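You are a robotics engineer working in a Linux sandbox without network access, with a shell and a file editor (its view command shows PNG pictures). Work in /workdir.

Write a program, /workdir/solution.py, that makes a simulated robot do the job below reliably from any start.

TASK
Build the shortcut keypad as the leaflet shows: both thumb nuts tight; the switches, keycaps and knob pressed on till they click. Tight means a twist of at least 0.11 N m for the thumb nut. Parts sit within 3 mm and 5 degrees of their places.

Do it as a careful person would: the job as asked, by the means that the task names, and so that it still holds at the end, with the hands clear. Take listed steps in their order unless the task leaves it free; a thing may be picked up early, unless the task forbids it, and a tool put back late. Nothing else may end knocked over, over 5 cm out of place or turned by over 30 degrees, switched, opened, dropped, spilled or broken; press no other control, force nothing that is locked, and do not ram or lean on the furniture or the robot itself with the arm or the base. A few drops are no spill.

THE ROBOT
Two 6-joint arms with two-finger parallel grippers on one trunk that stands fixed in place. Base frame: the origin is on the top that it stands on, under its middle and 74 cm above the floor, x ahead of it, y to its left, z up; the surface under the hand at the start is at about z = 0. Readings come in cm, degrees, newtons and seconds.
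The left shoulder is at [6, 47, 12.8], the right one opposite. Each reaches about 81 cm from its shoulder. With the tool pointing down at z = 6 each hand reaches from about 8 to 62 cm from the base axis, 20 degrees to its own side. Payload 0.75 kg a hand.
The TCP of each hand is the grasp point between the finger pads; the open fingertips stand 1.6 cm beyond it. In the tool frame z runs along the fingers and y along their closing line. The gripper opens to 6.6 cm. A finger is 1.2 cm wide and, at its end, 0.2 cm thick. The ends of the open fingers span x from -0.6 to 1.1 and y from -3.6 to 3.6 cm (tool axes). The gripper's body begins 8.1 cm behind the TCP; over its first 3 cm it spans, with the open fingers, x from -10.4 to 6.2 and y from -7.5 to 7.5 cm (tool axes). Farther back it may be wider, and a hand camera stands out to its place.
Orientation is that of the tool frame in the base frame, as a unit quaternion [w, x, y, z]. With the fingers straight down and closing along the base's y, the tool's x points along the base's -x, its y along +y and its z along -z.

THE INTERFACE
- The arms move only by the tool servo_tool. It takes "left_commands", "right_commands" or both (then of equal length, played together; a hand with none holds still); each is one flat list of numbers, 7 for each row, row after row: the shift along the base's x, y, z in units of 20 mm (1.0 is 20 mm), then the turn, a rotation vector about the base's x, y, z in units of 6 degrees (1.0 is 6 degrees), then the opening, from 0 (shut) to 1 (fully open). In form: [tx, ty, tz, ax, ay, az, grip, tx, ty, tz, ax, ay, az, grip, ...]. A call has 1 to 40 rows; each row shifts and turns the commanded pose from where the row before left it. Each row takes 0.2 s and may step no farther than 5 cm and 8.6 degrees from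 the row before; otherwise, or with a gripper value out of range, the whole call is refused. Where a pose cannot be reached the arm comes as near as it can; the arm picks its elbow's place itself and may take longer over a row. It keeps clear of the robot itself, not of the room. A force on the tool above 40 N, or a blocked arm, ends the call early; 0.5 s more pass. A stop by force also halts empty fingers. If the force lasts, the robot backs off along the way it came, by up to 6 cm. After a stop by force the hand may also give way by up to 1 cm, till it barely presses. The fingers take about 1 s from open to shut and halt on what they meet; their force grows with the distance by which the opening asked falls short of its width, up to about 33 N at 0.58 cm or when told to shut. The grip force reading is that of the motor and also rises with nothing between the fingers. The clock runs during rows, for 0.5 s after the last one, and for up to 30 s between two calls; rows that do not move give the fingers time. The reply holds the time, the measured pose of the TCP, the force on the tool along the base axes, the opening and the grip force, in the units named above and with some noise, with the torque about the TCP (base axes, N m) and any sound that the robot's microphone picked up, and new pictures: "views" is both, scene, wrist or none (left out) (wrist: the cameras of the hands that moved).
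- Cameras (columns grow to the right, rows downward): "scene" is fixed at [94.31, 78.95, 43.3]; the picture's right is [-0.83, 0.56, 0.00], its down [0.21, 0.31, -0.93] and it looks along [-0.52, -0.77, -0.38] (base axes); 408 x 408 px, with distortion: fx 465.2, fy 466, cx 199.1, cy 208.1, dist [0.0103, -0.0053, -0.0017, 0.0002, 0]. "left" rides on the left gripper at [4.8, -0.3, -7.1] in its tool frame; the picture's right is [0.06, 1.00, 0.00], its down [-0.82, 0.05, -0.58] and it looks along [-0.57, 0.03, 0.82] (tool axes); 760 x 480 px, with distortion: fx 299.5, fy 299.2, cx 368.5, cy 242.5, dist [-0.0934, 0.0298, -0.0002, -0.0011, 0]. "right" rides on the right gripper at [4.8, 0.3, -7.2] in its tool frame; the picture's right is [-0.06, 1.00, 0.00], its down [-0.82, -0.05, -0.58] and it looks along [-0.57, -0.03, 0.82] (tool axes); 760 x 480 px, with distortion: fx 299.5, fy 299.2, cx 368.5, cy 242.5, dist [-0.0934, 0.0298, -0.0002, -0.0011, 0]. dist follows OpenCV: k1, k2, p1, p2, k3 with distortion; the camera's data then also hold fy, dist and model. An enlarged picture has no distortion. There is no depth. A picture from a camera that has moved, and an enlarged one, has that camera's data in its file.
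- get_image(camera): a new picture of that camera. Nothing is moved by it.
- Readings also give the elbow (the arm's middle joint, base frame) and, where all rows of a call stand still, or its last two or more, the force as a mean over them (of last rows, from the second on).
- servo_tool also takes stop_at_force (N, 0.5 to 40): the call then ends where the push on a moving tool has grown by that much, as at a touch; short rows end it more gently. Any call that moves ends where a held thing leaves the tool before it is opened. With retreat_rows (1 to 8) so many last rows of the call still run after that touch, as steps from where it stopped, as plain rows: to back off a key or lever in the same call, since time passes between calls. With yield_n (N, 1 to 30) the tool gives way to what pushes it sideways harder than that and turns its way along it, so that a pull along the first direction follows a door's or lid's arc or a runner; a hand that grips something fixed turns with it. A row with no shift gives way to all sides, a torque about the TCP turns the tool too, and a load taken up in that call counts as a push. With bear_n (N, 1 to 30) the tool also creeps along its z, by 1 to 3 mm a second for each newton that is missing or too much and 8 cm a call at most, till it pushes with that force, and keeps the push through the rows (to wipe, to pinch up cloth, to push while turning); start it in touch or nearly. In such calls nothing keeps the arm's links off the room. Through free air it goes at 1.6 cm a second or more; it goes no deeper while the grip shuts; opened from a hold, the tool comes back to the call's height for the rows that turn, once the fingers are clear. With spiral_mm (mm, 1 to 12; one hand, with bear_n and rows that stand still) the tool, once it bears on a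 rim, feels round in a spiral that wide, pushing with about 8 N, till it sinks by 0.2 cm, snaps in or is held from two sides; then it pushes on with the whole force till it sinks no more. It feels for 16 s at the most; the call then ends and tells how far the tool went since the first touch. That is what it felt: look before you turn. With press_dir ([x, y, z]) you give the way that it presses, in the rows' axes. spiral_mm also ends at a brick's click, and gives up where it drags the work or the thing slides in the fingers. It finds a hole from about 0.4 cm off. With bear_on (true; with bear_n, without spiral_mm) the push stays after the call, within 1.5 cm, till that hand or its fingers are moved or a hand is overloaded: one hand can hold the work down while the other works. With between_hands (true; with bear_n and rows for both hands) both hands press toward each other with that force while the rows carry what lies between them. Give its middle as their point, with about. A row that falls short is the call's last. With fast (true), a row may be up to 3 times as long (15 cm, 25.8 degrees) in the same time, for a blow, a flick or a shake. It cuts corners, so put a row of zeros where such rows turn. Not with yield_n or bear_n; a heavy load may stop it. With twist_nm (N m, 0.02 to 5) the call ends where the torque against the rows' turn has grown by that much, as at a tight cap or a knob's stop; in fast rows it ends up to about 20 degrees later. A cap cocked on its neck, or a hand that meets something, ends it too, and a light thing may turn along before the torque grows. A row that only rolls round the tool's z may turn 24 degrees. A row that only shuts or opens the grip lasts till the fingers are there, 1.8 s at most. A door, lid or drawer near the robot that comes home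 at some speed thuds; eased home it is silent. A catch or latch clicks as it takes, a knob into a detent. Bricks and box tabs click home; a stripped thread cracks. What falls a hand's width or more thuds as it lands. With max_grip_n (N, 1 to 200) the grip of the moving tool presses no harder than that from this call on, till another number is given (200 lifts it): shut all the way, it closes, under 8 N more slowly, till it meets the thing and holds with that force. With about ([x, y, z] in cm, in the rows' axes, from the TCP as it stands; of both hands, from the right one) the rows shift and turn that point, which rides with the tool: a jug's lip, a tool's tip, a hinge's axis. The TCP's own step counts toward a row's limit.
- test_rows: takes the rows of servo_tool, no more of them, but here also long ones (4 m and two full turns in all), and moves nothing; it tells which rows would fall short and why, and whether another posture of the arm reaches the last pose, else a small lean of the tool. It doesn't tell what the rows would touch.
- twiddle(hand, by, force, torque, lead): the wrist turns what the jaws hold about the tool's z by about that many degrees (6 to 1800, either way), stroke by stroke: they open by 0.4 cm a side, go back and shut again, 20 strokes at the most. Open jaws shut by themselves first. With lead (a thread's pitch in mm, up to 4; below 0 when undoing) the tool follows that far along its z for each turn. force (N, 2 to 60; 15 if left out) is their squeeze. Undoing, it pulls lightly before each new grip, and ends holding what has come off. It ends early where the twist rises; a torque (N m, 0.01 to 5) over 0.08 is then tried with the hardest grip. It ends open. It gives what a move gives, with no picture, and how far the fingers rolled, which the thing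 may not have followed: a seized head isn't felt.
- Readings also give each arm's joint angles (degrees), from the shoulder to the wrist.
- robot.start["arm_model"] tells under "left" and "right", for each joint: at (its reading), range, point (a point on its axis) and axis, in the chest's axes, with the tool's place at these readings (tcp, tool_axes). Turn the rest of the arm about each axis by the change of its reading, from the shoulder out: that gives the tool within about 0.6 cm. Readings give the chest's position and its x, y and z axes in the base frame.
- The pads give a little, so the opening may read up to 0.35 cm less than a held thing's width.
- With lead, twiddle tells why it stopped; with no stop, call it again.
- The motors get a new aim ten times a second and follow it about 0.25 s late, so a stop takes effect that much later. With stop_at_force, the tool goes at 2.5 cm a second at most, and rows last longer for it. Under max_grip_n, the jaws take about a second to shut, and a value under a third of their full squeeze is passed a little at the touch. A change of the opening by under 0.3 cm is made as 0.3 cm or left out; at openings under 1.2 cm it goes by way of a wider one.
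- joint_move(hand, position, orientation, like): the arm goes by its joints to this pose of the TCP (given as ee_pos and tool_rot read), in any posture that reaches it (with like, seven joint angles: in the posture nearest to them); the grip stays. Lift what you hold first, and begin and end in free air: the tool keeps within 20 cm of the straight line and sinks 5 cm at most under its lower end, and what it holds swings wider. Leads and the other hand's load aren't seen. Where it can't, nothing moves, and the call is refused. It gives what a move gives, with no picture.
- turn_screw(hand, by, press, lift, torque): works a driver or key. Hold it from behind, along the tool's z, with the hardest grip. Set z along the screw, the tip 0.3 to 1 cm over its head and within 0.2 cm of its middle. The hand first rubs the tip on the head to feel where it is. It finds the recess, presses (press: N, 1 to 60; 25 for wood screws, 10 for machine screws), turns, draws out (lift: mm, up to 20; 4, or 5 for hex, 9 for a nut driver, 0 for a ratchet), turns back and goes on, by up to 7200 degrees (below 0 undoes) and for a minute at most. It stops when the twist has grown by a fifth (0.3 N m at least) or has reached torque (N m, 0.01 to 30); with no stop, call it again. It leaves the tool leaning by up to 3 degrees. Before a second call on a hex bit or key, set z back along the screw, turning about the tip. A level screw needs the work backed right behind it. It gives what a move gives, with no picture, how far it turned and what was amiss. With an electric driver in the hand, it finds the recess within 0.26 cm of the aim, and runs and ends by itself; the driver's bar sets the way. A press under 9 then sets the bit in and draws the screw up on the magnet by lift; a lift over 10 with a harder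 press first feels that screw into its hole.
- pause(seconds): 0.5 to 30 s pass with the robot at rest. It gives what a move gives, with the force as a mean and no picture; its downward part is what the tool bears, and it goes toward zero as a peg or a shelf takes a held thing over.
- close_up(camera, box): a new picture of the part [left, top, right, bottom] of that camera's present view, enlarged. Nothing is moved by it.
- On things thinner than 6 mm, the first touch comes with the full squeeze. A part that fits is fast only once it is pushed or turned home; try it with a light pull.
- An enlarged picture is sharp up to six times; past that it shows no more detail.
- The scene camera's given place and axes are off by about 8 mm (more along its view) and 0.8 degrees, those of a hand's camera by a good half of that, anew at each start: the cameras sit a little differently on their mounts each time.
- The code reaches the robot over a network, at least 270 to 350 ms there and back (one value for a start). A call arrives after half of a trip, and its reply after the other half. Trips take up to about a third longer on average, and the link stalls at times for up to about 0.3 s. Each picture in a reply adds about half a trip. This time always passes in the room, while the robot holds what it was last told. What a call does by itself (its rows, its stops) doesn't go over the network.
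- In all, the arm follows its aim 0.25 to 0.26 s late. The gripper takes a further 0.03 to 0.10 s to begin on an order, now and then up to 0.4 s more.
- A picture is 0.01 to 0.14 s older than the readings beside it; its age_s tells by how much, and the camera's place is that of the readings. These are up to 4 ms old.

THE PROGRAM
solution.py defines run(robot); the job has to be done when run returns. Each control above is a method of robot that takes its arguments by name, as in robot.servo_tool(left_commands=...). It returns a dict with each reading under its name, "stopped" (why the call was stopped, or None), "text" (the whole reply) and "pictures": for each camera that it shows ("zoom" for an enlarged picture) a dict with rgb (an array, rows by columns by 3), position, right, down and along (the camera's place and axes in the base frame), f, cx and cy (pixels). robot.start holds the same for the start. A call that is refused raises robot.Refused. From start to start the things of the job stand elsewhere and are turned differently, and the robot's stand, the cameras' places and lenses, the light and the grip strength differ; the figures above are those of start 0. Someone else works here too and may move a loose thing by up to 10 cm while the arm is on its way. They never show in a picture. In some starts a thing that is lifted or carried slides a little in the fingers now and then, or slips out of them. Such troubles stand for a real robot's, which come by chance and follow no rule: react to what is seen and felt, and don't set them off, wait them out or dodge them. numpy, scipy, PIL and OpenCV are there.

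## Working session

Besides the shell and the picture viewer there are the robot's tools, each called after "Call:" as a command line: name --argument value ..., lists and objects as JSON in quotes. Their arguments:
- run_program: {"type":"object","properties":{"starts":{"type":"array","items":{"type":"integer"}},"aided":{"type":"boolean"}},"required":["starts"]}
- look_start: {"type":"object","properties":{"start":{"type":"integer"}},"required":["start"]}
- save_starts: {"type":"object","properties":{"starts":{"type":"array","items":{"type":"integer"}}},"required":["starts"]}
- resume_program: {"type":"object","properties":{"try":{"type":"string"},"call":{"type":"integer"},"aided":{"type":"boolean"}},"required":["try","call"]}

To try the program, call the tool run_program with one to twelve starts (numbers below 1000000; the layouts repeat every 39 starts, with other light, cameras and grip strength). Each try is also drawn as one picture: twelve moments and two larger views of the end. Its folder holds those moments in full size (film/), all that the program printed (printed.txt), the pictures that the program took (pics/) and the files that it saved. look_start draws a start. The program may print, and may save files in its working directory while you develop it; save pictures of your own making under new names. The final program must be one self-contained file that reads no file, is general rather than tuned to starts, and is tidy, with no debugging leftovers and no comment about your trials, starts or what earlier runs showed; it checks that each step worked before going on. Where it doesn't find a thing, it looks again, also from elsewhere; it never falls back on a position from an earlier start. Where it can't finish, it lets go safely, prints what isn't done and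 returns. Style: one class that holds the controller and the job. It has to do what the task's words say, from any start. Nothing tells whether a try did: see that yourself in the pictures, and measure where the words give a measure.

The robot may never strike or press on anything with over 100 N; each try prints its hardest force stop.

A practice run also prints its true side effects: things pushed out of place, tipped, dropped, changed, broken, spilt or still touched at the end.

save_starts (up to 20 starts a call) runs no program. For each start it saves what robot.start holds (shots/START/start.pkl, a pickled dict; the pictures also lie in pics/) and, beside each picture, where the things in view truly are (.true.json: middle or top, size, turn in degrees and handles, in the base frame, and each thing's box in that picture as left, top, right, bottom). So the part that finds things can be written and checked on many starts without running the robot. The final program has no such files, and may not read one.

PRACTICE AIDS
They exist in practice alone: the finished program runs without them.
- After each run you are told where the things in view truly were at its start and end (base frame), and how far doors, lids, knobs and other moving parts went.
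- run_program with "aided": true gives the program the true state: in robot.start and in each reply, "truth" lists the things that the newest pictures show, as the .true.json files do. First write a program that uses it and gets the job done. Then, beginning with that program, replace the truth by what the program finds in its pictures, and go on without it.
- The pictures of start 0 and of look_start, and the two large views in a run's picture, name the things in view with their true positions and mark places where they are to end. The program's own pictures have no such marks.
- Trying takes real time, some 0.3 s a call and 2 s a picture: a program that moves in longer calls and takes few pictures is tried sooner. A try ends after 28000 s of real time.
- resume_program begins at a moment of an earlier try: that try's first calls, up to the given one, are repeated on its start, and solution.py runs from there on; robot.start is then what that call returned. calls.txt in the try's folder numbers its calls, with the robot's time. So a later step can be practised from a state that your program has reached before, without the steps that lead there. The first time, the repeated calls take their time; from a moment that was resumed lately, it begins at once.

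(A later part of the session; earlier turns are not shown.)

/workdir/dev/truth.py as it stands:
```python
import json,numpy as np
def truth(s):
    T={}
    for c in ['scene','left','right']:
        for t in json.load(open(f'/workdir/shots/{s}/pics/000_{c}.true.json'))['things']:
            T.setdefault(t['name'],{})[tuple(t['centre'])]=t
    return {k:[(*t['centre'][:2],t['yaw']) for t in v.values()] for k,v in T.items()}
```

```bash
cd /workdir; cat src/c_vision.py
```

```text
# ---------------------------------------------------------------- pictures

HUES = dict(purple=(268, 30), green=(140, 35), red=(0, 17), yellow=(47, 14), blue=(200, 25), orange=(26, 12), brass=(40, 22))


def view_of(picture):
    rgb = cv2.GaussianBlur(picture['rgb'].astype(np.float32) / 255, (0, 0), 0.7)
    lens = np.array([[picture['f'], 0, picture['cx']], [0, picture.get('fy', picture['f']), picture['cy']], [0, 0, 1]])
    axes = Rotation.from_matrix(np.transpose([picture['right'], picture['down'], picture['along']])).as_matrix()
    return Record(rgb=rgb, hsv=cv2.cvtColor(rgb, cv2.COLOR_RGB2HSV), lens=lens, maps={}, blockers=[],
                  dist=np.array(picture.get('dist', np.zeros(5)), float), pose=pose(picture['position'], axes))


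def likeness(paint, hsv):
    """Grows by about one from the surroundings to a surface of this paint."""
    hue, saturation, value = np.moveaxis(hsv, -1, 0)
    if paint in HUES:
        middle, span = HUES[paint]
        return (np.clip(2.5 - 1.5 * np.abs(wrap(hue - middle)) / span, 0, 1)
                * np.clip((saturation - 0.22) / 0.15, 0, 1) * np.clip(value / 0.06 - 1, 0, 1))
    if paint == 'dark':
        return -1.4 * np.log(value + 0.03)
    if paint == 'grey':
        return np.clip((0.36 - saturation) / 0.15, 0, 1) * np.clip(value / 0.1 - 1, 0, 1)
    return 2 * np.log(value * (1 - saturation) + 0.05)


def paint_map(view, paint):
    if paint not in view.maps:
        view.maps[paint] = likeness(paint, view.hsv).astype(np.float32)
    return view.maps[paint]


def project(view, points):
    """Pixels of points given in the camera's frame."""
    x, y = (points[:, :2] / np.maximum(points[:, 2:], 0.3)).T
    k1, k2, p1, p2, k3 = view.dist
    r = np.minimum(x * x + y * y, 4)
    scale = 1 + r * (k1 + r * (k2 + r * k3))
    bent = np.c_[x * scale + 2 * p1 * x * y + p2 * (r + 2 * x * x), y * scale + p1 * (r + 2 * y * y) + 2 * p2 * x * y]
    return bent * np.diag(view.lens)[:2] + view.lens[:2, 2]


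def rays(view, pixels):
    pixels = np.asarray(pixels, float).reshape(-1, 1, 2)
    plain = cv2.undistortPointsIter(pixels, view.lens, view.dist, None, None, (cv2.TERM_CRITERIA_COUNT, 12, 0))[:, 0]
    return np.c_[plain, np.ones(len(plain))]


def in_frame(view, pixels, border=4):
    return (pixels > border).all(-1) & (pixels < np.array(view.rgb.shape[1::-1]) - 1 - border).all(-1)


def lookup(image, pixels):
    pixels = pixels.astype(np.float32)
    return cv2.remap(image, pixels[..., 0], pixels[..., 1], cv2.INTER_LINEAR, borderMode=cv2.BORDER_REPLICATE)


def first_hits(directions, bodies):
    """Depth, body number and paint of the first solid that each ray from the camera meets."""
    depth, owner = np.full(len(directions), np.inf), np.full(len(directions), -1)
    paint = np.full(len(directions), '', 'U8')
    for index, (shape, place) in enumerate(bodies):
        local, eye = directions @ place[:3, :3], inv(place)[:3, 3]
        for piece in shape:
            if piece.planes is not None:
                slope = piece.planes[:, :3] @ local.T + 1e-12
                reach = -(piece.planes[:, :3] @ eye + piece.planes[:, 3])[:, None] / slope
                enter, leave = np.where(slope < 0, reach, 0).max(0), np.where(slope > 0, reach, np.inf).min(0)
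                surface = leave if piece.hollow else enter
                hit = (enter < leave) & (surface < depth)
                depth[hit], owner[hit], paint[hit] = surface[hit], index, piece.paint
    return depth, owner, paint


def outline(view, bodies, others, spacing=5.0):
    """Points along the visible edges of some bodies, with their pixels and outward normals in the picture."""
    parts = []
    for index, (shape, place) in enumerate(bodies):
        eye = inv(place)[:3, 3]
        for piece in shape:
            start, end, first, second, inner = piece.edges.transpose(1, 0, 2)
            front = [((eye - start) * normal).sum(1) > 0 for normal in (first, second)]
            crease = front[0] & front[1] & piece.creases & ((first * second).sum(1) < 0.95)
            use = (front[0] != front[1]) | crease
            start, end, inner = (carry(place, points[use]) for points in (start, end, inner))
            count = np.clip(norm(project(view, start) - project(view, end), axis=1) / spacing, 1, 80).astype(int)
            k = np.repeat(np.arange(len(start)), count)
            share = (np.arange(len(k)) - np.repeat(np.cumsum(count) - count, count) + 0.5) / count[k]
            parts.append((start[k] + share[:, None] * (end - start)[k], (end - start)[k], inner[k], crease[use][k],
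                          *(np.full(len(k), value) for value in (index, piece.planes is None, piece.paint))))
    columns = [np.concatenate(column) for column in zip(*parts)]
    shown = (columns[0][:, 2] > 1) & in_frame(view, project(view, columns[0]))
    if not shown.any():
        return None
    point, along, inner, crease, owner, marked, paint = (column[shown] for column in columns)
    at = project(view, point)
    tangent = project(view, point + 1e-3 * along) - at
    normal = tangent[:, ::-1] * (1, -1) / (norm(tangent, axis=1, keepdims=True) + 1e-12)
    normal *= np.sign(((at - project(view, point + 1e-3 * (inner - point))) * normal).sum(1))[:, None]
    hits = first_hits(rays(view, np.vstack([at - 2.5 * normal, at, at + 3 * normal])), [*bodies, *others])
    depth, whose, seen = (hit.reshape(3, -1) for hit in hits)
    free = depth > point[:, 2] - 0.05
    keep = free[1] & (whose[0] == owner) & (free[2] | (whose[2] == owner))
    keep &= crease | marked | ((seen[0] == paint) & (seen[2] != paint))
    if not (keep & ~crease).any():
        return None
    return Record(point=point[keep], at=at[keep], normal=normal[keep], paint=paint[keep], crease=crease[keep])


def painted(view, samples, pixels):
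    found = np.zeros(pixels.shape[:-1], np.float32)
    for paint in set(samples.paint):
        rows = samples.paint == paint
        found[rows] = lookup(paint_map(view, paint), pixels[rows])
    return found


def best_shift(view, samples, reach):
    """The shift of a whole outline that best puts its paints inside it and other colours outside."""
    grid = np.arange(-20, 21) * reach / 20
    shifts = np.stack(np.meshgrid(grid, grid), -1).reshape(-1, 2)
    at, gap = samples.at[:, None] + shifts, (2 + reach / 12) * samples.normal[:, None]
    score = np.clip(painted(view, samples, at - gap) - painted(view, samples, at + gap), -1, 1)[~samples.crease].mean(0)
    score = cv2.GaussianBlur(score.reshape(41, 41), (0, 0), 1).ravel()
    return shifts[np.argmax(score - 0.04 * (shifts ** 2).sum(1) / reach ** 2)]


def edge_offsets(view, samples, reach):
    """For each outline point: how far along its normal the picture shows a fitting edge, and how clearly."""
    steps = np.arange(-reach - 2.5, reach + 2.51, 0.5)
    at = samples.at[:, None] + steps[:, None] * samples.normal[:, None]
    aside = 1.5 * samples.normal[:, None, ::-1] * (1, -1)
    rgb = sum(lookup(view.rgb, at + k * aside) for k in (-1, 0, 1)) / 3
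    like = painted(view, samples, at)
    slope = norm(rgb[:, 6:-2] - rgb[:, 2:-6], axis=2)
    middle = slope[:, 1:-1]
    drop = np.where(samples.crease[:, None], 0.5 * (reach < 5), np.minimum(like[:, :-10] - like[:, 10:], 1))
    peaks = (middle >= slope[:, :-2]) & (middle > slope[:, 2:])
    score = np.sqrt(middle) * drop * peaks * (1 - 0.5 * (steps[5:-5] / reach) ** 2)
    best, rows = score.argmax(1), np.arange(len(score))
    before, peak, after = (slope[rows, best + k] for k in range(3))
    offset = steps[5 + best] + 0.25 * np.clip((before - after) / (before - 2 * peak + after - 1e-9), -1, 1)
    return offset, np.clip(score[rows, best] / 0.2, 0, 1) * (score[rows, best] > 0.04)


def fit(view, group, guess, spread, others=(), search=0, reaches=(12, 8, 5, 3, 2.5, 2), prior=None):
    """Lays a rigid group of (shape, place) onto the picture's edges; all poses are in the camera's frame.

    spread tells how far the prior may be off, in cm and degrees along the group's axes. The result's share is the
    part of the outline that the picture confirms.
    """
    prior = guess if prior is None else prior
    stiffness = np.diag(1 / np.r_[spread[:3], np.radians(spread[3:])] ** 2)
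    place = guess
    for reach in (0,) * bool(search) + tuple(reaches):
        samples = outline(view, [(shape, place @ at) for shape, at in group], others)
        if samples is None:
            return Record(pose=guess, share=0.0, count=0, samples=None)
        if reach:
            offset, trust = edge_offsets(view, samples, reach)
        else:
            offset, trust = samples.normal @ best_shift(view, samples, search), np.ones(len(samples.at))
        goal, local = samples.at + offset[:, None] * samples.normal, carry(inv(place), samples.point)
        scale, softening = (max(reach / 3, 0.6), 2 if reach < 5 else 1) if reach else (4, 0)

        def miss(frame):
            return ((project(view, carry(frame, local)) - goal) * samples.normal).sum(1)

        for _ in range(4):
            errors = miss(place)
            slopes = np.transpose([(miss(stepped(place, change)) - errors) / 1e-4 for change in np.eye(6) * 1e-4])
            weight = trust / (1 + (errors / scale) ** 2) ** softening / (2 * scale) ** 2
            curvature = slopes.T * weight @ slopes + stiffness
            pull = slopes.T @ (weight * errors) + stiffness @ between(prior, place)
            place = stepped(place, -np.linalg.solve(curvature, pull))
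    samples.good = (trust > 0) & (np.abs(miss(place)) < 1.2)
    return Record(pose=place, share=samples.good[~samples.crease].mean(), count=int(samples.good.sum()), samples=samples,
                  doubt=np.sqrt(np.diag(inv(curvature))))
```

```bash
cd /workdir; cat src/d_control.py; cat src/dev_hooks.py; cat dev/mk.sh dev/lib.py
```

```text
# ---------------------------------------------------------------- the controller and the job

PLAY = np.radians([0.3, 0.9, 0.7, 0.5, 0.5, 0.4])


class Setback(Exception):
    """A step has not worked."""


class KeypadBuilder:
    def __init__(self, robot):
        self.robot, self.reply = robot, robot.start
        self.arms = {name: self.new_arm(name) for name in ('left', 'right')}
        self.left, self.right = self.arms.values()

    # ------------------------------------------------------------ readings

    def new_arm(self, name):
        shoulder = np.add(self.reply['chest position'], self.reply['arm_model'][name]['point'][1])
        arm = Record(name=name, shoulder=shoulder, grip=1.0, twist=np.zeros(3), lift=0.0, seen_from=None, held=None,
                     play=np.r_[PLAY, np.zeros(6)], doubt=np.diag(np.r_[PLAY / 2, np.radians([0.1] * 6), [0] * 6] ** 2))
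        self.forget_aim(arm, 0.2)
        view = view_of(self.reply['pictures'][name])
        arm.mount = inv(self.read(arm)) @ view.pose
        arm.eye = self.find_fingers(view, inv(arm.mount), self.opening(arm))
        return arm

    def call(self, control, **arguments):
        self.reply = {**self.reply, **getattr(self.robot, control)(**arguments)}
        return self.reply

    def read(self, arm):
        w, x, y, z = self.reply[arm.name + '_tool_rot']
        return pose(self.reply[arm.name + '_ee_pos'], Rotation.from_quat([x, y, z, w]).as_matrix())

    def opening(self, arm):
        return self.reply[arm.name + '_opening']

    @staticmethod
    def heading(arm, frame):
        x, y, _ = frame[:3, 3] - arm.shoulder
        return np.degrees(np.arctan2(y, x))

    def corrected(self, arm, frame, sense=1):
        """Where the tool truly is at a reading (or, with sense -1, what is read at a true pose)."""
        twist = flat(yaw=self.heading(arm, frame))[:3, :3] @ arm.twist
        return pose(frame[:3, 3] + sense * arm.lift * UP, turn(sense * twist) @ frame[:3, :3])

    def tool(self, arm):
        return self.corrected(arm, self.read(arm))

    # ------------------------------------------------------------ moving

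    def forget_aim(self, arm, shift=0.6):
        """The commanded pose is only known to lie near the reading; the next moves tell where."""
        arm.aim = self.read(arm)
        arm.doubt[12:], arm.doubt[:, 12:] = 0, 0
        arm.doubt[12:, 12:] = np.diag(np.r_[[shift] * 3, np.radians([1.0] * 3)] ** 2)

    def waypoints(self, arm, start, goal, pace):
        """Poses along the straight line, easing in and out, rolling the way that the wrist allows."""
        ends = []
        for frame in (start, goal):
            tilt = righting(-frame[:3, 2])
            heading = self.heading(arm, frame)
            ends.append(np.r_[frame[:3, 3], tilt, heading + wrap(yaw_of(turn(tilt) @ frame[:3, :3] @ DOWN) - heading)])
        change = ends[1] - ends[0]
        angle = np.hypot(np.degrees(norm(change[3:6])), change[6])
        count = int(max(norm(change[:3]) / pace, angle / 7, 2 * norm(change[:3]) ** 0.5 - 1.5)) + 1
        speed = np.minimum(np.minimum(np.arange(1, count + 3), np.arange(count + 2, 0, -1)) ** 1.5, 4)
        states = ends[0] + (np.cumsum(speed) / speed.sum())[:, None] * change
        return [pose(state[:3], turn(-state[3:6]) @ facing(state[6])) for state in states]

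    def send(self, arm, aims, **options):
        """Plays a list of commanded poses, splitting steps that are too long."""
        rows = []
        for aim in aims:
            shift, twist = aim[:3, 3] - arm.aim[:3, 3], np.degrees(turn_of(aim[:3, :3] @ arm.aim[:3, :3].T))
            count = int(max(norm(shift) / 4.9, norm(twist) / 8.5)) + 1
            rows += [[*(shift / 2 / count), *(twist / 6 / count), arm.grip]] * count
            arm.aim = aim
        for first in range(0, len(rows), 40):
            commands = [float(value) for row in rows[first:first + 40] for value in row]
            if self.call('servo_tool', **{arm.name + '_commands': commands}, **options)['stopped']:
                self.forget_aim(arm)
                return False
        return True

    def move(self, arm, *goals, pace=2.5, touching=False):
        """Moves the tool through these true poses, leading each joint by the play that its friction causes."""
        start = self.read(arm)
        joints = joints_for(arm.shoulder, start)
        lead, sense, aims = joints_for(arm.shoulder, arm.aim) - joints, np.zeros(6), []
        first = joints
        for goal in goals:
            goal = self.spare_wrist(arm, joints, self.corrected(arm, goal, -1))
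            for waypoint in self.waypoints(arm, start, goal, pace):
                wanted = joints_for(arm.shoulder, waypoint)
                sense = np.where(np.abs(wanted - joints) > 2e-5, np.sign(wanted - joints), sense)
                joints = wanted
                aims.append(chain(arm.shoulder, joints + np.where(sense, sense * arm.play[:6] - arm.play[6:], lead))[0])
            start = goal
        done = self.send(arm, aims + aims[-1:])
        if done and not touching:
            self.learn_play(arm, first, sense)
        return done

    @staticmethod
    def spare_wrist(arm, joints, goal):
        """Leaves the two tilting joints at rest where they would hardly move, for their play blurs a fine step."""
        change = joints_for(arm.shoulder, goal) - joints
        idle = [k for k in (3, 4) if abs(change[k]) < np.radians(0.35)]
        slopes = chain(arm.shoulder, joints + change)[1][[0, 1, 2, 5]]
        change[[0, 1, 2, 5]] += np.linalg.solve(slopes[:, [0, 1, 2, 5]], slopes[:, idle] @ change[idle])
        change[idle] = 0
        return chain(arm.shoulder, joints + change)[0]

    def learn_play(self, arm, before, sense):
        """A Kalman filter on each joint's play and droop, and on the error of the commanded pose as reckoned."""
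        tool = self.read(arm)
        joints = joints_for(arm.shoulder, tool)
        travel = np.degrees(norm((joints - before)[1:5]))
        arm.doubt[:12, :12] += np.diag(np.r_[[0.01] * 6, 0.005, [0.02] * 5] ** 2) * np.radians(1) ** 2 * (1 + travel)
        axes = np.eye(6)
        axes[3:, 3:] = tool[:3, :3]
        moved = (sense != 0) & (np.abs(joints - before) > np.radians(0.06))
        slopes = np.c_[-np.diag(sense), np.eye(6), np.linalg.solve(chain(arm.shoulder, joints)[1], axes)][moved]
        surprise = (joints - joints_for(arm.shoulder, arm.aim))[moved] - slopes[:, :12] @ arm.play
        noise = np.diag(np.radians([0.06, 0.08, 0.1, 0.1, 0.1, 0.1])[moved] ** 2)
        gain = arm.doubt @ slopes.T @ inv(slopes @ arm.doubt @ slopes.T + noise)
        change = gain @ surprise
        arm.doubt -= gain @ slopes @ arm.doubt
        arm.play += change[:12]
        arm.play[:6] = np.clip(arm.play[:6], PLAY / 5, PLAY * 2.5)
        arm.aim = pose(arm.aim[:3, 3] + change[12:15], arm.aim[:3, :3] @ turn(change[15:]))

    def settle(self, arm, goal, tolerance=0.03, tries=4, pace=1.0):
        """Moves till the readings put the tool at the goal."""
        for _ in range(tries):
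            miss = between(goal, self.tool(arm))
            if norm(miss[:3]) < tolerance and abs(miss[5]) < tolerance / 8 and norm(miss[3:]) < np.radians(0.8):
                break
            self.move(arm, goal, pace=pace)

    def set_opening(self, arm, width, **options):
        arm.grip = float(np.clip(width / FULL_OPENING, 0, 1))
        self.send(arm, [arm.aim] * 2, **options)
        return self.opening(arm)

    # ------------------------------------------------------------ seeing

    @staticmethod
    def find_fingers(view, guess, opening):
        """The tool's pose in its camera's frame, from the fingers' outlines."""
        spread = np.array([0.5, 0.5, 0.7, 0.4, 0.4, 0.4])
        rough = fit(view, jaws(np.eye(4), opening), guess, spread, search=36, reaches=(16, 12, 8, 5))
        return fit(view, jaws(np.eye(4), opening), rough.pose, spread, reaches=(5, 3, 2), prior=guess).pose

    def look(self, arm, around=None, width=None):
        """A picture from a hand's camera, enlarged to a field so many cm wide around a point if one is given."""
        if around is None:
            view = view_of(self.robot.get_image(camera=arm.name)['pictures'][arm.name])
        else:
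            whole = view_of(self.robot.start['pictures'][arm.name])
            point = carry(arm.eye @ inv(self.tool(arm)), [around])
            size = np.array(whole.rgb.shape[1::-1])
            half = size / 2 * np.clip(width * whole.lens[0, 0] / point[0, 2] / size[0], 0.2, 0.9)
            middle = np.clip(project(whole, point)[0], half, size - half)
            box = [int(value) for value in (*(middle - half), *(middle + half))]
            view = view_of(self.robot.close_up(camera=arm.name, box=box)['pictures']['zoom'])
        view.arm, view.reading = arm, view.pose @ inv(arm.mount)
        view.blockers = jaws(arm.eye, self.opening(arm))
        view.pose = self.corrected(arm, view.reading) @ inv(arm.eye)
        return view

    def level(self, view, group, guess, slack=1.0, others=()):
        """Fits a large thing that lies flat, and corrects the hand's tilt and height by it."""
        arm = view.arm
        doubt = 3.0
        if arm.seen_from is not None:
            change = between(arm.seen_from, view.reading)
            tilted = np.degrees(norm(arm.seen_from[:3, 2] - view.reading[:3, 2]))
            doubt = min(doubt, 0.3 + 0.03 * norm(change[:3]) + 0.05 * tilted + 0.3 * abs(change[5]))
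        found = self.locate(view, group, guess, np.array([slack, slack, 0.25 * doubt, doubt, doubt, 4 * slack]), others)
        if found.share > 0.55 and found.count > 40:
            tool = self.corrected(arm, view.reading)
            twist = turn(righting(found.place[:3, 2])) @ tool[:3, :3] @ view.reading[:3, :3].T
            arm.twist = flat(yaw=-self.heading(arm, tool))[:3, :3] @ turn_of(twist)
            arm.lift += guess[2, 3] - (self.corrected(arm, view.reading) @ inv(arm.eye) @ found.pose)[2, 3]
            arm.seen_from = view.reading
            view.pose = self.corrected(arm, view.reading) @ inv(arm.eye)
            found.place = view.pose @ found.pose
        return found

    def locate(self, view, group, guess, spread, others=()):
        """Fits a group near its guessed place in the room."""
        to_camera = inv(view.pose)
        start = to_camera @ guess
        search = np.clip(2 * max(spread[:3]) * view.lens[0, 0] / norm(start[:3, 3]), 6, 120)
        reaches = [reach for reach in (30, 20, 12, 8) if reach < 0.7 * search] + [5, 3, 2.5, 2]
        others = view.blockers + [(shape, to_camera @ place) for shape, place in others]
        found = fit(view, group, start, spread, others, search, reaches)
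        found.place = view.pose @ found.pose
        return found



# ================= development only
import pickle, time, os
np.set_printoptions(precision=2, suppress=True, linewidth=220)
LOG = []
COUNT = [0]
def draw(v, *fits, scale=1):
    im = cv2.resize((v.rgb[..., ::-1] * 255).astype(np.uint8), None, fx=scale, fy=scale, interpolation=cv2.INTER_CUBIC)
    for f in fits:
        s = f.samples
        if s is None: continue
        for p, g in zip(s.at, s.good):
            cv2.circle(im, tuple((((p + .5) * scale - .5) * 16).round().astype(int)), 14, (0, 255, 255) if g else (0, 0, 255), -1, cv2.LINE_AA, 4)
    return im
def shot(v, tag, *fits):
    COUNT[0] += 1
    cv2.imwrite(f'v{COUNT[0]:03d}_{tag}.jpg', draw(v, *fits), [1, 92])
def six(T):
    return np.r_[T[:3, 3], np.degrees(turn_of(T[:3, :3]))]
def dsix(A, B):
    return np.r_[B[:3, 3] - A[:3, 3], np.degrees(turn_of(B[:3, :3] @ A[:3, :3].T))]
class Spy:
    def __init__(s, robot): s.r = robot; s.start = robot.start; s.Refused = robot.Refused; s.n = 0; s.truth = robot.start.get('truth')
    def __getattr__(s, name):
        def f(**k):
            r = getattr(s.r, name)(**k); s.n += 1
            LOG.append((name, k, {a: b for a, b in r.items() if a != 'pictures'}))
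            if r.get('truth') and r.get('pictures'): s.truth = r['truth']
            if name not in ('get_image', 'close_up'):
                extra = {a: b for a, b in r.items() if a not in s.start and 'mean force' not in a and 'joints allow' not in a}
                if extra or r['stopped']: print('   !', s.n, name, r['t'], r['stopped'], extra)
            return r
        return f
def things(truth):
    T = {}
    for t in (truth['things'] if isinstance(truth, dict) else truth): T.setdefault(t['name'], []).append(t)
    return T
#!/bin/bash
# usage: mk.sh exp.py  -> solution.py with dev hooks
cd /workdir/src; cat [a-z]_*.py dev_hooks.py "$@" > ../solution.py; python3 -m py_compile ../solution.py && wc -l ../solution.py
import glob
exec(''.join(open(f).read() for f in sorted(glob.glob('/workdir/src/[a-z]_*.py')))+open('/workdir/src/dev_hooks.py').read())
```

```bash
cd /workdir; cat src/x1.py src/x2.py; cat dev/lay2.py dev/plan1.py; python3 - <<'E'
import json
t=json.load(open('shots/1/pics/000_scene.true.json'))
print(json.dumps(t)[:6000])
E
ls shots/1/pics runs runs/007_start1
```

```text
def run(robot):
    robot = Spy(robot); b = KeypadBuilder(robot); rng = np.random.default_rng(0)
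    print(str(robot.truth)[:300])
    def mv(arm, goal, tag='', **k):
        a0 = arm.aim; b.move(arm, goal, **k); T = b.tool(arm)
        print(tag, b.reply['t'], goal[:3, 3], 'err', dsix(goal, T), 'w', np.degrees(arm.play[:6]), 'g', np.degrees(arm.play[6:]), 'F', b.reply[arm.name + '_contact_force'])
    for arm, P in ((b.right, (44, -8, 7)), (b.left, (30, 29, 7))):
        s = b.tool(arm); mv(arm, pose(s[:3, 3] + (8, 0, 0), s[:3, :3]))
        mv(arm, pose((P[0], P[1], 18), facing(0)))
        P = np.array(P, float); R = facing(-90, 15) if arm is b.right else facing(0)
        mv(arm, pose(P, R))
        for k in range(6):
            mv(arm, pose(P + (rng.normal(0, 1), rng.normal(0, 1), 2), R), 'up', pace=1)
            mv(arm, pose(P, R), 'down', pace=1)
            Q = P + rng.normal(0, .12, 3) * (1, 1, 0)
            mv(arm, pose(Q, R), ' fine', pace=1)
            mv(arm, pose(Q, R), ' again', pace=1)
            mv(arm, pose(Q - (0, 0, .5), R), ' sink', pace=1)
        if arm is b.right: mv(arm, pose((42, -25, 15), facing(0)))
    arm = b.left
    b.set_opening(arm, 0, max_grip_n=8); print('open', b.opening(arm))
    for P in ((30, 29), (35, 5)):
        mv(arm, pose((*P, 7), facing(0)))
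        mv(arm, pose((*P, 3), facing(0)))
        for z in np.r_[np.arange(2.5, -1.6, -.5), -1, 0, 1, 2, 3]:
            mv(arm, pose((*P, z), facing(0)), 'press', touching=True)
            print('      dq', np.degrees(joints_for(arm.shoulder, arm.aim) - joints_for(arm.shoulder, b.read(arm))), b.reply['left_moment'], b.read(arm)[:3, 3])
            if abs(b.reply['left_contact_force'][2]) > 28: break
        mv(arm, pose((*P, 2.5), facing(0)), touching=True)
        mv(arm, pose((*P, 2.0), facing(0)), touching=True)
        for n in (10, 25):
            r = b.call('servo_tool', left_commands=[0, 0, 0, 0, 0, 0, 0] * 15, bear_n=n, press_dir=[0, 0, -1]); print(r['text'])
        b.forget_aim(arm)
        mv(arm, pose((*P, 4), facing(0)), 'after'); mv(arm, pose((*P, 7), facing(0)), 'after')
    pickle.dump(LOG, open('log.pkl', 'wb'))
def run(robot):
    robot = Spy(robot); b = KeypadBuilder(robot); arm = b.left
    s = b.tool(arm); b.move(arm, pose((32, 28, 20), facing(0)), pose((32, 28, 7), facing(0)))
    r = b.call('servo_tool', left_commands=[0, 0, -.5, 0, 0, 0, 1], stop_at_force=.5); print(r['stopped'])
    arm.aim = b.read(arm)
    az = np.radians(b.heading(arm, arm.aim)); rad = np.array([np.cos(az), np.sin(az), 0]); lat = np.cross(UP, rad)
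    def st(tag, dp=np.zeros(3), dr=np.zeros(3), joint=None):
        if joint is None: aim = pose(arm.aim[:3, 3] + dp, turn(np.radians(dr)) @ arm.aim[:3, :3])
        else: aim = chain(arm.shoulder, joints_for(arm.shoulder, arm.aim) + np.radians(joint))[0]
        b.send(arm, [aim])
        qc = np.degrees(joints_for(arm.shoulder, arm.aim)); q = np.delete(b.reply['left_joint angles'], 2) * [-1, 1, 1, -1, 1, -1]
        print(tag, 'q', q, 'e', qc - q, 'err', dsix(arm.aim, b.read(arm)), b.reply['left_contact_force'])
    st('0'); st('0')
    for tag, ax in (('yaw', UP), ('lat', rad), ('pitch', lat)):
        for sg in [1] * 7 + [-1] * 7: st(tag + str(sg), dr=ax * .2 * sg)
        for sg in (3, 0, 0, -3, 0, 0): st(tag + str(sg), dr=ax * sg)
    for tag, ax in (('plat', lat), ('prad', rad)):
        for sg in [1] * 10 + [-1] * 10: st(tag + str(sg), dp=ax * .04 * sg)
    for sg in (-2, 0, 2, 0, -2, 0, 2, 0): st('sh' + str(sg), joint=np.eye(6)[1] * sg)
    for sg in (-1, 0, 1, 0, -1, 0, 1, 0): st('el' + str(sg), joint=np.eye(6)[2] * sg)
    pickle.dump(LOG, open('log.pkl', 'wb'))
from truth import truth
import numpy as np, cv2
def R2(a): a=np.radians(a); return np.array([[np.cos(a),-np.sin(a)],[np.sin(a),np.cos(a)]])
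def layout(s):
    T=truth(s);L={}
    g=lambda n:np.array(T[n][0])
    L['case']=g('keypad case')
    p=g('switch plate');L['A']=np.r_[p[:2]-R2(p[2])@[0,6.38],p[2]]
    for n,o in (('volume knob',(6.5,-5.25)),('red keycap',(2.5,6.54)),('yellow keycap',(-7.5,6.54))):
        if n in T: k=g(n);L['B']=np.r_[k[:2]-R2(k[2])@o,k[2]];break
    L['leaf']=g('leaflet');L['T']=T
    return L
def box(c,l,w): return np.array([(l/2,w/2),(-l/2,w/2),(-l/2,-w/2),(l/2,-w/2)])@R2(c[2]).T+c[:2]
def px(p): p=np.array(p,float);return np.stack([(55-p[...,1])*2.6,(70-p[...,0])*2.6],-1).round().astype(np.int32)
def drawlay(L,s):
    im=np.full((170,286,3),255,np.uint8)
    for y in(47,-47): cv2.circle(im,tuple(map(int,px((6,y)))),int(57*2.6),(200,200,0))
    for n,l,w,c in(('case',20.4,5.4,(200,0,200)),('A',24,22,(90,90,90)),('B',24,22,(90,90,90)),('leaf',42,19.3,(0,150,0))): cv2.polylines(im,[px(box(L[n],l,w))],True,c)
    for n,v in L['T'].items():
        if n not in('leaflet','keypad case'):
            for p in v: cv2.circle(im,tuple(map(int,px(p[:2]))),2,(0,0,255) if 'nut' in n else (0,0,0),-1)
    cv2.putText(im,str(s),(2,160),0,.5,(0,0,0));cv2.rectangle(im,(0,0),(285,169),(0,0,0))
    return im
if __name__=='__main__':
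    ims=[drawlay(layout(s),s) for s in range(40)]
    cv2.imwrite('m.png',np.vstack([np.hstack(ims[i:i+5]) for i in range(0,40,5)]))
from lay2 import *
SH={'left':np.array([6,47,12.8]),'right':np.array([6,-47,12.8])}
def spheres(h,P,yaw,tilt,spin=False):
    # P (N,3), yaw, tilt (N) degrees
    a,t=np.radians(yaw),np.radians(tilt)
    f=np.c_[np.cos(a),np.sin(a),0*a];up=np.array([0,0,1.])
    Z=-np.cos(t)[:,None]*up-np.sin(t)[:,None]*f; X=-np.cos(t)[:,None]*f+np.sin(t)[:,None]*up; Y=np.cross(Z,X)
    W=P-19.97*Z;w=W-SH[h];r=np.hypot(w[:,0],w[:,1]);d=np.linalg.norm(w,axis=1);u=np.c_[w[:,:2]/r[:,None],0*r]
    L=np.hypot(5.955,30);off=np.arctan2(5.955,30);b=np.arccos(np.clip((d*d-L*L-900)/(60*L),-1,1))
    q=np.arctan2(r,w[:,2])-np.arctan2(30*np.sin(b),L+30*np.cos(b))
    dirn=lambda q:np.sin(q)[:,None]*u+np.cos(q)[:,None]*up
    E=SH[h]+L*dirn(q);C=SH[h]+30*dirn(q-off)
    S=[(SH[h]+k*(C-SH[h]),3) for k in np.linspace(.4,1,8)]+[(E,5)]+[(E+k*(W-E),3.3) for k in np.linspace(.1,1,10)]+[(W,4)]
    if spin: S+=[(P-10*Z+8*(np.cos(k)*X+np.sin(k)*Y),3) for k in np.arange(12)*np.pi/6]
    else: S+=[(P-10*Z+x*X+y*Y,rr) for x,y,rr in((-8,0,3.2),(0,5.5,2.5),(0,-5.5,2.5),(4.5,0,2.8))]
    return S,d
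def leafdist(Q,lf):
    q=np.c_[(Q[:,:2]-lf[:2])@R2(lf[2]),Q[:,2]]+[0,9.65,0]
    e=np.array([0,13.5,26.5]);n=np.linalg.norm(e);e/=n
    c=np.clip(q@e,0,n)[:,None]*e;c[:,0]=np.clip(q[:,0],-21,21)
    return np.linalg.norm(q-c,axis=1)
def clear(h,P,yaw,tilt,lf,spin=False):
    S,d=spheres(h,P,yaw,tilt,spin)
    return np.min([leafdist(Q,lf)-r for Q,r in S],0),59.3-d
def boxdist(Q,c,l,w):
    q=np.abs((Q-c[:2])@R2(c[2]))-(l/2,w/2)
    return np.linalg.norm(np.maximum(q,0),axis=-1)+np.minimum(q.max(-1),0)
G=np.array(np.meshgrid(np.arange(20,58.),np.arange(-20,48.),np.arange(0,180,10.))).reshape(3,-1).T
def along(G,x,y=0,z=2):
    a=np.radians(G[:,2]);return np.c_[G[:,0]+x*np.cos(a)-y*np.sin(a),G[:,1]+x*np.sin(a)+y*np.cos(a),0*a+z]
def margins(L):
    foot=np.min([boxdist(along(G,x,y)[:,:2],L[n],l,w) for x in np.linspace(-10.2,10.2,7) for y in(-3.2,3.2) for n,l,w in(('A',24,22),('B',24,22),('leaf',42,19.3))],0)
    g=G[foot>0];M={'foot':foot[foot>0]};z=0*g[:,0]
    for h in('left','right'):
        for x in(-8.6,8.6): M[h,x]=np.minimum(*clear(h,along(g,x,.5,2.8),z,z,L['leaf'],True))
    M['R']=np.max([np.minimum(*clear('right',along(g,0,0,1.5),g[:,2]+180,z+t,L['leaf'])) for t in(0,10,20,25)],0)
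    M['keys']=np.max([np.min([np.minimum(*clear('left',along(g,x,0,2.5),g[:,2]+k,z+t,L['leaf'])) for x in(-5.4,5)],0) for t in(0,10,20) for k in (0,90,180,270)],0)
    return g,M
if __name__=='__main__':
  ims=[]
  for s in range(40):
    L=layout(s);g,M=margins(L);im=drawlay(L,s);out=[]
    for name,m,c in(('single',np.min([M['foot'],M['left',-8.6],M['left',8.6],M['R'],M['keys']],0),(0,0,255)),
                 ('bothnuts',np.min([M['foot'],M['right',-8.6],M['left',8.6],M['R'],M['keys']],0),(255,0,0)),
                 ('Lonly',np.min([M['foot'],M['left',-8.6],M['left',8.6],M['keys']],0),(0,160,255))):
        k=np.argmax(np.minimum(m,2.5)-.003*np.hypot(*(g[:,:2]-L['case'][:2]).T));out.append(f'{name} {m[k]:.1f} {g[k]}');cv2.polylines(im,[px(box(g[k],20.4,5.4))],True,c)
    print(s,*out,sep='  ');ims.append(im)
  cv2.imwrite('m.png',np.vstack([np.hstack(ims[i:i+5]) for i in range(0,40,5)]))
{"time_s": 0.0, "things": [{"name": "keypad case", "centre": [43.8, -1.9, 1.6], "size": [20.4, 5.4, 3.2], "yaw": 89.0, "tilt": 0, "foot_top_z": [0.0, 3.2], "box": [183, 230, 247, 274]}, {"name": "brass weight", "centre": [52.7, -28.0, 0.9], "size": [11.0, 1.6, 1.0], "yaw": 90.0, "tilt": 0, "foot_top_z": [0.4, 1.5], "box": [121, 217, 143, 234]}, {"name": "keypad board", "centre": [46.7, -27.9, 2.0], "size": [19.2, 4.4, 2.1], "yaw": 90.0, "tilt": 0, "foot_top_z": [1.0, 3.1], "box": [132, 208, 177, 232]}, {"name": "switch plate", "centre": [39.5, -27.9, 1.5], "size": [20.4, 5.4, 0.5], "yaw": 90.0, "tilt": 0, "foot_top_z": [1.2, 1.7], "box": [153, 202, 205, 229]}, {"name": "thumb nut", "centre": [53.6, 17.3, 1.1], "size": [2.5, 2.5, 1.4], "yaw": 93.0, "tilt": 0, "foot_top_z": [0.4, 1.8], "box": [212, 289, 225, 300]}, {"name": "thumb nut", "centre": [53.2, 23.8, 1.1], "size": [2.5, 2.5, 1.4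], "yaw": 93.0, "tilt": 0, "foot_top_z": [0.4, 1.8], "box": [232, 302, 246, 314]}, {"name": "key switch", "centre": [47.7, 16.4, 1.2], "size": [1.6, 1.6, 1.5], "yaw": 93.0, "tilt": 0, "foot_top_z": [0.4, 1.9], "box": [237, 282, 248, 291]}, {"name": "key switch", "centre": [47.4, 21.4, 1.2], "size": [1.6, 1.6, 1.5], "yaw": 93.0, "tilt": 0, "foot_top_z": [0.4, 1.9], "box": [253, 292, 264, 301]}, {"name": "key switch", "centre": [47.1, 26.4, 1.2], "size": [1.6, 1.6, 1.5], "yaw": 93.0, "tilt": 0, "foot_top_z": [0.4, 1.9], "box": [270, 303, 282, 313]}, {"name": "key switch", "centre": [46.8, 31.4, 1.2], "size": [1.6, 1.6, 1.5], "yaw": 93.0, "tilt": 0, "foot_top_z": [0.4, 1.9], "box": [288, 313, 300, 324]}, {"name": "red keycap", "centre": [41.3, 26.1, 1.0], "size": [1.8, 1.8, 1.2], "yaw": 93.0, "tilt": 0, "foot_top_z": [0.4, 1.6], "box": [293, 294, 307, 305]}, {"name": "yellow keycap", "centre": [41.9, 16.1, 1.0], "size": [1.8, 1.8, 1.2], "yaw": 93.0, "tilt": 0, "foot_top_z": [0.4, 1.6], "box": [260, 275, 272, 285]}, {"name": "green keycap", "centre": [41.0, 31.0, 1.0], "size": [1.8, 1.8, 1.2], "yaw": 93.0, "tilt": 0, "foot_top_z": [0.4, 1.6], "box": [312, 304, 326, 316]}, {"name": "blue keycap", "centre": [41.6, 21.1, 1.0], "size": [1.8, 1.8, 1.2], "yaw": 93.0, "tilt": 0, "foot_top_z": [0.4, 1.6], "box": [276, 284, 289, 295]}, {"name": "volume knob", "centre": [52.8, 30.8, 1.3], "size": [2.4, 2.4, 1.7], "yaw": 93.0, "tilt": 0, "foot_top_z": [0.4, 2.1], "box": [256, 317, 271, 332]}, {"name": "leaflet", "centre": [16.0, 0.8, 13.3], "size": [42.0, 19.3, 26.5], "yaw": 90.0, "tilt": 0, "foot_top_z": [0.0, 26.5], "box": [237, 115, 410, 277]}]}
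runs:
003_start3
004_start0
005_start1
006_start1
007_start1

runs/007_start1:
calls.txt
film
film.png
log.pkl
pics
printed.txt
solution.py

shots/1/pics:
000_left.json
000_left.png
000_left.true.json
000_right.json
000_right.png
000_right.true.json
000_scene.json
000_scene.png
000_scene.true.json
```

View /workdir/start0/pics/000_scene.png

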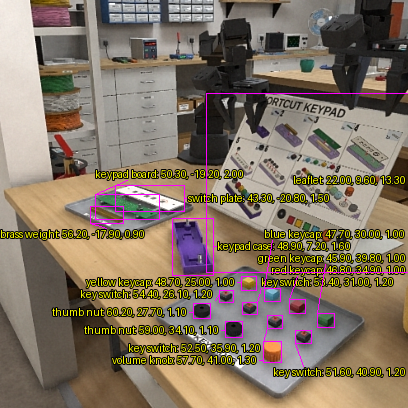

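```bash
cd /workdir; grep -E '^(plat|prad|sh|el)' runs/007_start1/printed.txt | cut -c1-200 | sed 's/  */ /g'
```

```text
plat1 q [-35.8 1.9 121. -0.5 59. -35.7] e [-0. -0.72 0.26 0.08 -0.57 -0.34] err [-0.1 0.01 -0.26 0.45 0.8 -0.23] [6.8, -3.2, -0.5]
plat1 q [-35.8 1.8 121. -0.5 59. -35.7] e [ 0.07 -0.62 0.26 0.09 -0.57 -0.27] err [-0.16 -0.04 -0.25 0.45 0.8 -0.23] [5.6, -2.5, -1.1]
plat1 q [-35.8 1.8 121. -0.5 59. -35.7] e [ 0.14 -0.62 0.26 0.09 -0.56 -0.2 ] err [-0.18 -0.07 -0.25 0.45 0.8 -0.23] [4.5, -4.8, -2.5]
plat1 q [-35.8 1.8 121.1 -0.5 59. -35.7] e [ 0.21 -0.62 0.16 0.09 -0.56 -0.13] err [-0.2 -0.09 -0.24 0.45 0.8 -0.23] [4.7, -3.3, -1.2]
plat1 q [-35.8 1.8 121.1 -0.5 59. -35.7] e [ 0.28 -0.62 0.16 0.09 -0.56 -0.06] err [-0.23 -0.11 -0.24 0.45 0.8 -0.23] [3.9, -3.4, -2.2]
plat1 q [-35.8 1.7 121.1 -0.5 59. -35.7] e [ 0.35 -0.52 0.16 0.09 -0.56 0.01] err [-0.25 -0.12 -0.24 0.45 0.8 -0.23] [4.5, -4.2, -0.6]
plat1 q [-35.7 1.7 121.1 -0.5 58.9 -35.7] e [ 0.33 -0.52 0.16 0.09 -0.46 0.08] err [-0.27 -0.11 -0.24 0.45 0.8 -0.12] [2.3, -3.2, -0.9]
plat1 q [-35.6 1.7 121.1 -0.5 58.9 -35.6] e [ 0.3 -0.51 0.16 0.09 -0.46 0.06] err [-0.22 -0.09 -0.22 0.45 0.69 -0.12] [2.4, -2.5, -2.3]
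plat1 q [-35.5 1.7 121.1 -0.5 58.9 -35.5] e [ 0.27 -0.51 0.15 0.09 -0.46 0.03] err [-0.21 -0.09 -0.21 0.45 0.69 -0.12] [2.3, -1.6, -0.6]
plat1 q [-35.3 1.7 121.1 -0.5 58.9 -35.3] e [ 0.14 -0.51 0.15 0.1 -0.46 -0.1 ] err [-0.15 0.01 -0.2 0.34 0.69 -0.12] [2.4, -1.3, -1.8]
plat-1 q [-35.3 1.7 121.1 -0.5 58.9 -35.3] e [ 0.07 -0.51 0.15 0.09 -0.46 -0.17] err [-0.12 0.04 -0.19 0.34 0.69 -0.12] [1.6, -2.3, -1.8]
plat-1 q [-35.3 1.6 121.1 -0.5 58.9 -35.3] e [-0. -0.41 0.16 0.09 -0.46 -0.24] err [-0.1 0.07 -0.19 0.34 0.69 -0.12] [4.0, -2.0, -1.3]
plat-1 q [-35.3 1.6 121.1 -0.5 58.9 -35.3] e [-0.07 -0.42 0.16 0.09 -0.46 -0.32] err [-0.08 0.09 -0.18 0.34 0.69 -0.12] [3.7, -2.0, -2.1]
plat-1 q [-35.5 1.6 121.2 -0.5 58.9 -35.4] e [ 0.05 -0.42 0.06 0.09 -0.46 -0.29] err [-0.12 0.03 -0.19 0.34 0.57 -0.23] [3.7, -1.8, 0.1]
plat-1 q [-35.5 1.6 121.2 -0.5 58.9 -35.4] e [-0.02 -0.42 0.06 0.09 -0.46 -0.36] err [-0.11 0.06 -0.19 0.34 0.57 -0.23] [3.7, -2.9, -1.1]
plat-1 q [-35.5 1.6 121.2 -0.5 58.9 -35.4] e [-0.09 -0.42 0.06 0.09 -0.46 -0.43] err [-0.09 0.09 -0.19 0.34 0.57 -0.23] [2.9, -1.2, -0.2]
plat-1 q [-35.5 1.6 121.2 -0.5 58.8 -35.4] e [-0.16 -0.42 0.06 0.09 -0.36 -0.5 ] err [-0.08 0.11 -0.19 0.34 0.57 -0.23] [4.1, -2.0, -0.6]
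plat-1 q [-35.5 1.5 121.2 -0.5 58.8 -35.4] e [-0.23 -0.32 0.06 0.09 -0.37 -0.57] err [-0.06 0.15 -0.19 0.34 0.57 -0.23] [3.8, -1.9, -0.7]
plat-1 q [-35.7 1.5 121.2 -0.5 58.8 -35.6] e [-0.1 -0.32 0.06 0.08 -0.37 -0.44] err [-0.12 0.09 -0.16 0.34 0.57 -0.23] [2.8, -1.9, -0.7]
plat-1 q [-35.8 1.5 121.3 -0.5 58.8 -35.6] e [-0.08 -0.32 -0.04 0.08 -0.37 -0.51] err [-0.11 0.11 -0.16 0.34 0.57 -0.23] [3.2, -1.8, -0.7]
prad1 q [-35.8 1.5 121.3 -0.5 58.8 -35.6] e [-0.08 -0.25 -0.12 0.08 -0.35 -0.51] err [-0.14 0.13 -0.16 0.34 0.57 -0.23] [2.0, -2.1, -0.7]
prad1 q [-35.8 1.5 121.3 -0.5 58.8 -35.7] e [-0.08 -0.18 -0.21 0.08 -0.33 -0.41] err [-0.18 0.15 -0.16 0.34 0.46 -0.23] [2.7, -2.1, -0.1]
prad1 q [-35.8 1.5 121.3 -0.5 58.8 -35.7] e [-0.08 -0.12 -0.29 0.08 -0.31 -0.42] err [-0.22 0.17 -0.15 0.34 0.46 -0.23] [0.8, -0.2, -0.8]
prad1 q [-35.8 1.5 121.3 -0.5 58.8 -35.7] e [-0.08 -0.05 -0.38 0.08 -0.3 -0.42] err [-0.24 0.18 -0.14 0.23 0.46 -0.23] [1.2, 0.4, -1.9]
prad1 q [-35.8 1.5 121.2 -0.5 58.8 -35.7] e [-0.08 0.02 -0.36 0.08 -0.28 -0.42] err [-0.26 0.19 -0.13 0.23 0.46 -0.23] [-2.3, 2.8, -2.2]
prad1 q [-35.8 1.5 121.2 -0.5 58.8 -35.7] e [-0.08 0.08 -0.45 0.08 -0.26 -0.42] err [-0.24 0.17 -0.11 0.23 0.35 -0.23] [-4.8, 2.9, -2.4]
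prad1 q [-35.8 1.5 121.1 -0.5 58.8 -35.7] e [-0.08 0.15 -0.43 0.08 -0.24 -0.42] err [-0.24 0.17 -0.08 0.23 0.35 -0.23] [-4.3, 2.8, -2.4]
prad1 q [-35.8 1.5 121. -0.5 58.8 -35.7] e [-0.08 0.22 -0.42 0.08 -0.22 -0.42] err [-0.25 0.19 -0.05 0.11 0.23 -0.23] [-3.6, 3.3, -2.6]
prad1 q [-35.8 1.5 121. -0.5 58.8 -35.7] e [-0.08 0.29 -0.5 0.08 -0.21 -0.42] err [-0.26 0.19 -0.03 0.11 0.23 -0.23] [-4.6, 3.1, -2.6]
prad1 q [-35.8 1.5 120.9 -0.5 58.8 -35.7] e [-0.08 0.35 -0.49 0.08 -0.19 -0.42] err [-0.26 0.2 0. 0.11 0.23 -0.23] [-4.0, 3.8, -1.9]
prad-1 q [-35.8 1.5 120.9 -0.5 58.8 -35.7] e [-0.08 0.29 -0.4 0.08 -0.21 -0.42] err [-0.21 0.17 0.02 0.11 0.23 -0.23] [-5.2, 2.8, -2.3]
prad-1 q [-35.8 1.5 120.8 -0.5 58.8 -35.7] e [-0.08 0.22 -0.22 0.08 -0.22 -0.42] err [-0.17 0.14 0.04 0.11 0.23 -0.23] [-1.3, 2.4, -1.8]
prad-1 q [-35.8 1.5 120.8 -0.5 58.8 -35.7] e [-0.08 0.15 -0.13 0.08 -0.24 -0.42] err [-0.12 0.09 0.05 0.11 0.23 -0.23] [-2.0, 1.8, -0.2]
prad-1 q [-35.8 1.5 120.8 -0.5 58.8 -35.7] e [-0.08 0.08 -0.05 0.08 -0.26 -0.42] err [-0.07 0.06 0.06 0.11 0.23 -0.23] [-2.4, 1.8, -0.2]
prad-1 q [-35.8 1.5 120.8 -0.5 58.8 -35.7] e [-0.08 0.02 0.04 0.08 -0.28 -0.42] err [-0.03 0.03 0.06 0.11 0.12 -0.23] [-1.1, 0.4, -0.1]
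prad-1 q [-35.8 1.5 120.7 -0.5 58.8 -35.7] e [-0.08 -0.05 0.22 0.08 -0.3 -0.42] err [ 0.04 0.01 0.07 0.11 0.12 -0.23] [-0.5, 0.6, -0.2]
prad-1 q [-35.8 1.5 120.7 -0.5 58.8 -35.7] e [-0.08 -0.12 0.31 0.08 -0.31 -0.42] err [ 0.07 -0.01 0.07 0.11 0.12 -0.23] [0.8, -0.9, 0.9]
prad-1 q [-35.8 1.5 120.8 -0.5 58.8 -35.7] e [-0.08 -0.18 0.29 0.08 -0.33 -0.41] err [ 0.1 -0.03 0.07 0.11 0.12 -0.23] [1.8, -1.4, -0.2]
prad-1 q [-35.8 1.5 120.8 -0.5 58.8 -35.7] e [-0.08 -0.25 0.38 0.08 -0.35 -0.41] err [ 0.13 -0.05 0.07 0.11 0.12 -0.23] [0.5, -0.3, -1.0]
prad-1 q [-35.8 1.5 120.8 -0.5 58.8 -35.7] e [-0.08 -0.32 0.46 0.08 -0.37 -0.41] err [ 0.15 -0.07 0.07 0.11 0.12 -0.23] [3.1, -3.0, -1.0]
sh-2 q [-35.8 0.2 120.8 -0.6 58.8 -35.6] e [-0.08 -1.02 0.46 0.18 -0.37 -0.51] err [ 0.05 -0.04 -0.32 0.49 0.81 -0.23] [4.8, -4.6, -2.0]
sh0 q [-35.8 0.1 120.8 -0.6 58.8 -35.6] e [-0.08 -0.92 0.46 0.18 -0.37 -0.51] err [ 0.04 -0.04 -0.28 0.37 0.7 -0.23] [4.5, -4.6, -1.9]
sh2 q [-35.8 0.4 120.8 -0.6 58.9 -35.6] e [-0.08 0.78 0.46 0.18 -0.47 -0.51] err [ 0.16 -0.13 0.64 -0.57 -0.57 -0.23] [-0.7, -0.5, 1.8]
sh0 q [-35.8 0.5 120.9 -0.6 58.9 -35.6] e [-0.08 0.68 0.36 0.18 -0.47 -0.51] err [ 0.13 -0.11 0.58 -0.57 -0.46 -0.23] [-0.6, 0.2, 2.7]
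sh-2 q [-35.9 0.1 120.9 -0.5 58.9 -35.8] e [ 0.02 -0.92 0.36 0.08 -0.47 -0.31] err [-0.05 -0.03 -0.32 0.6 0.81 -0.23] [6.1, -3.4, -3.4]
sh0 q [-35.9 0. 120.9 -0.5 58.9 -35.8] e [ 0.02 -0.82 0.36 0.08 -0.47 -0.31] err [-0.06 -0.03 -0.3 0.6 0.81 -0.23] [6.1, -2.6, -3.4]
sh2 q [-35.9 0. 121. -0.4 58.9 -35.9] e [ 0.02 1.18 0.26 -0.02 -0.47 -0.21] err [ 0.07 -0.11 0.79 -0.57 -0.8 -0.23] [2.6, -1.3, 3.1]
sh0 q [-35.9 0.1 121.1 -0.4 58.9 -35.9] e [ 0.02 1.08 0.16 -0.02 -0.47 -0.21] err [ 0.05 -0.09 0.72 -0.57 -0.69 -0.23] [0.9, 0.0, 2.2]
el-1 q [-35.9 0.2 121.1 -0.5 58.9 -35.9] e [ 0.02 0.98 -0.84 0.08 -0.47 -0.21] err [-0.46 0.28 0.24 0.13 0.23 -0.23] [-6.7, 4.5, -0.2]
el0 q [-35.9 0.2 121. -0.4 58.9 -35.9] e [ 0.02 0.98 -0.74 -0.02 -0.47 -0.21] err [-0.43 0.26 0.26 0.02 0.12 -0.23] [-5.9, 3.5, -0.8]
el1 q [-35.9 0.3 121. -0.4 58.9 -35.9] e [ 0.02 0.88 0.26 -0.02 -0.47 -0.21] err [ 0.1 -0.11 0.67 -0.46 -0.57 -0.23] [-0.2, -0.5, 3.2]
el0 q [-35.9 0.3 121. -0.4 58.9 -35.9] e [ 0.02 0.88 0.26 -0.02 -0.47 -0.21] err [ 0.08 -0.1 0.64 -0.46 -0.57 -0.23] [0.7, 0.6, 2.5]
el-1 q [-35.9 0.4 120.7 -0.4 58.9 -35.9] e [ 0.02 0.78 -0.44 -0.02 -0.47 -0.21] err [-0.29 0.16 0.27 0.02 0.12 -0.23] [-7.1, 4.9, -0.8]
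el0 q [-35.9 0.4 120.6 -0.4 58.9 -35.9] e [ 0.02 0.78 -0.34 -0.02 -0.47 -0.21] err [-0.25 0.13 0.3 0.02 0.01 -0.23] [-6.5, 5.0, 0.0]
el1 q [-35.9 0.4 121. -0.4 58.7 -35.9] e [ 0.02 0.78 0.26 -0.02 -0.27 -0.21] err [ 0.1 -0.09 0.53 -0.46 -0.57 -0.23] [1.2, -1.2, 5.0]
el0 q [-35.9 0.4 121.1 -0.4 58.7 -35.9] e [ 0.02 0.78 0.16 -0.02 -0.27 -0.21] err [ 0.08 -0.07 0.51 -0.46 -0.57 -0.23] [0.3, 0.3, 4.0]
```

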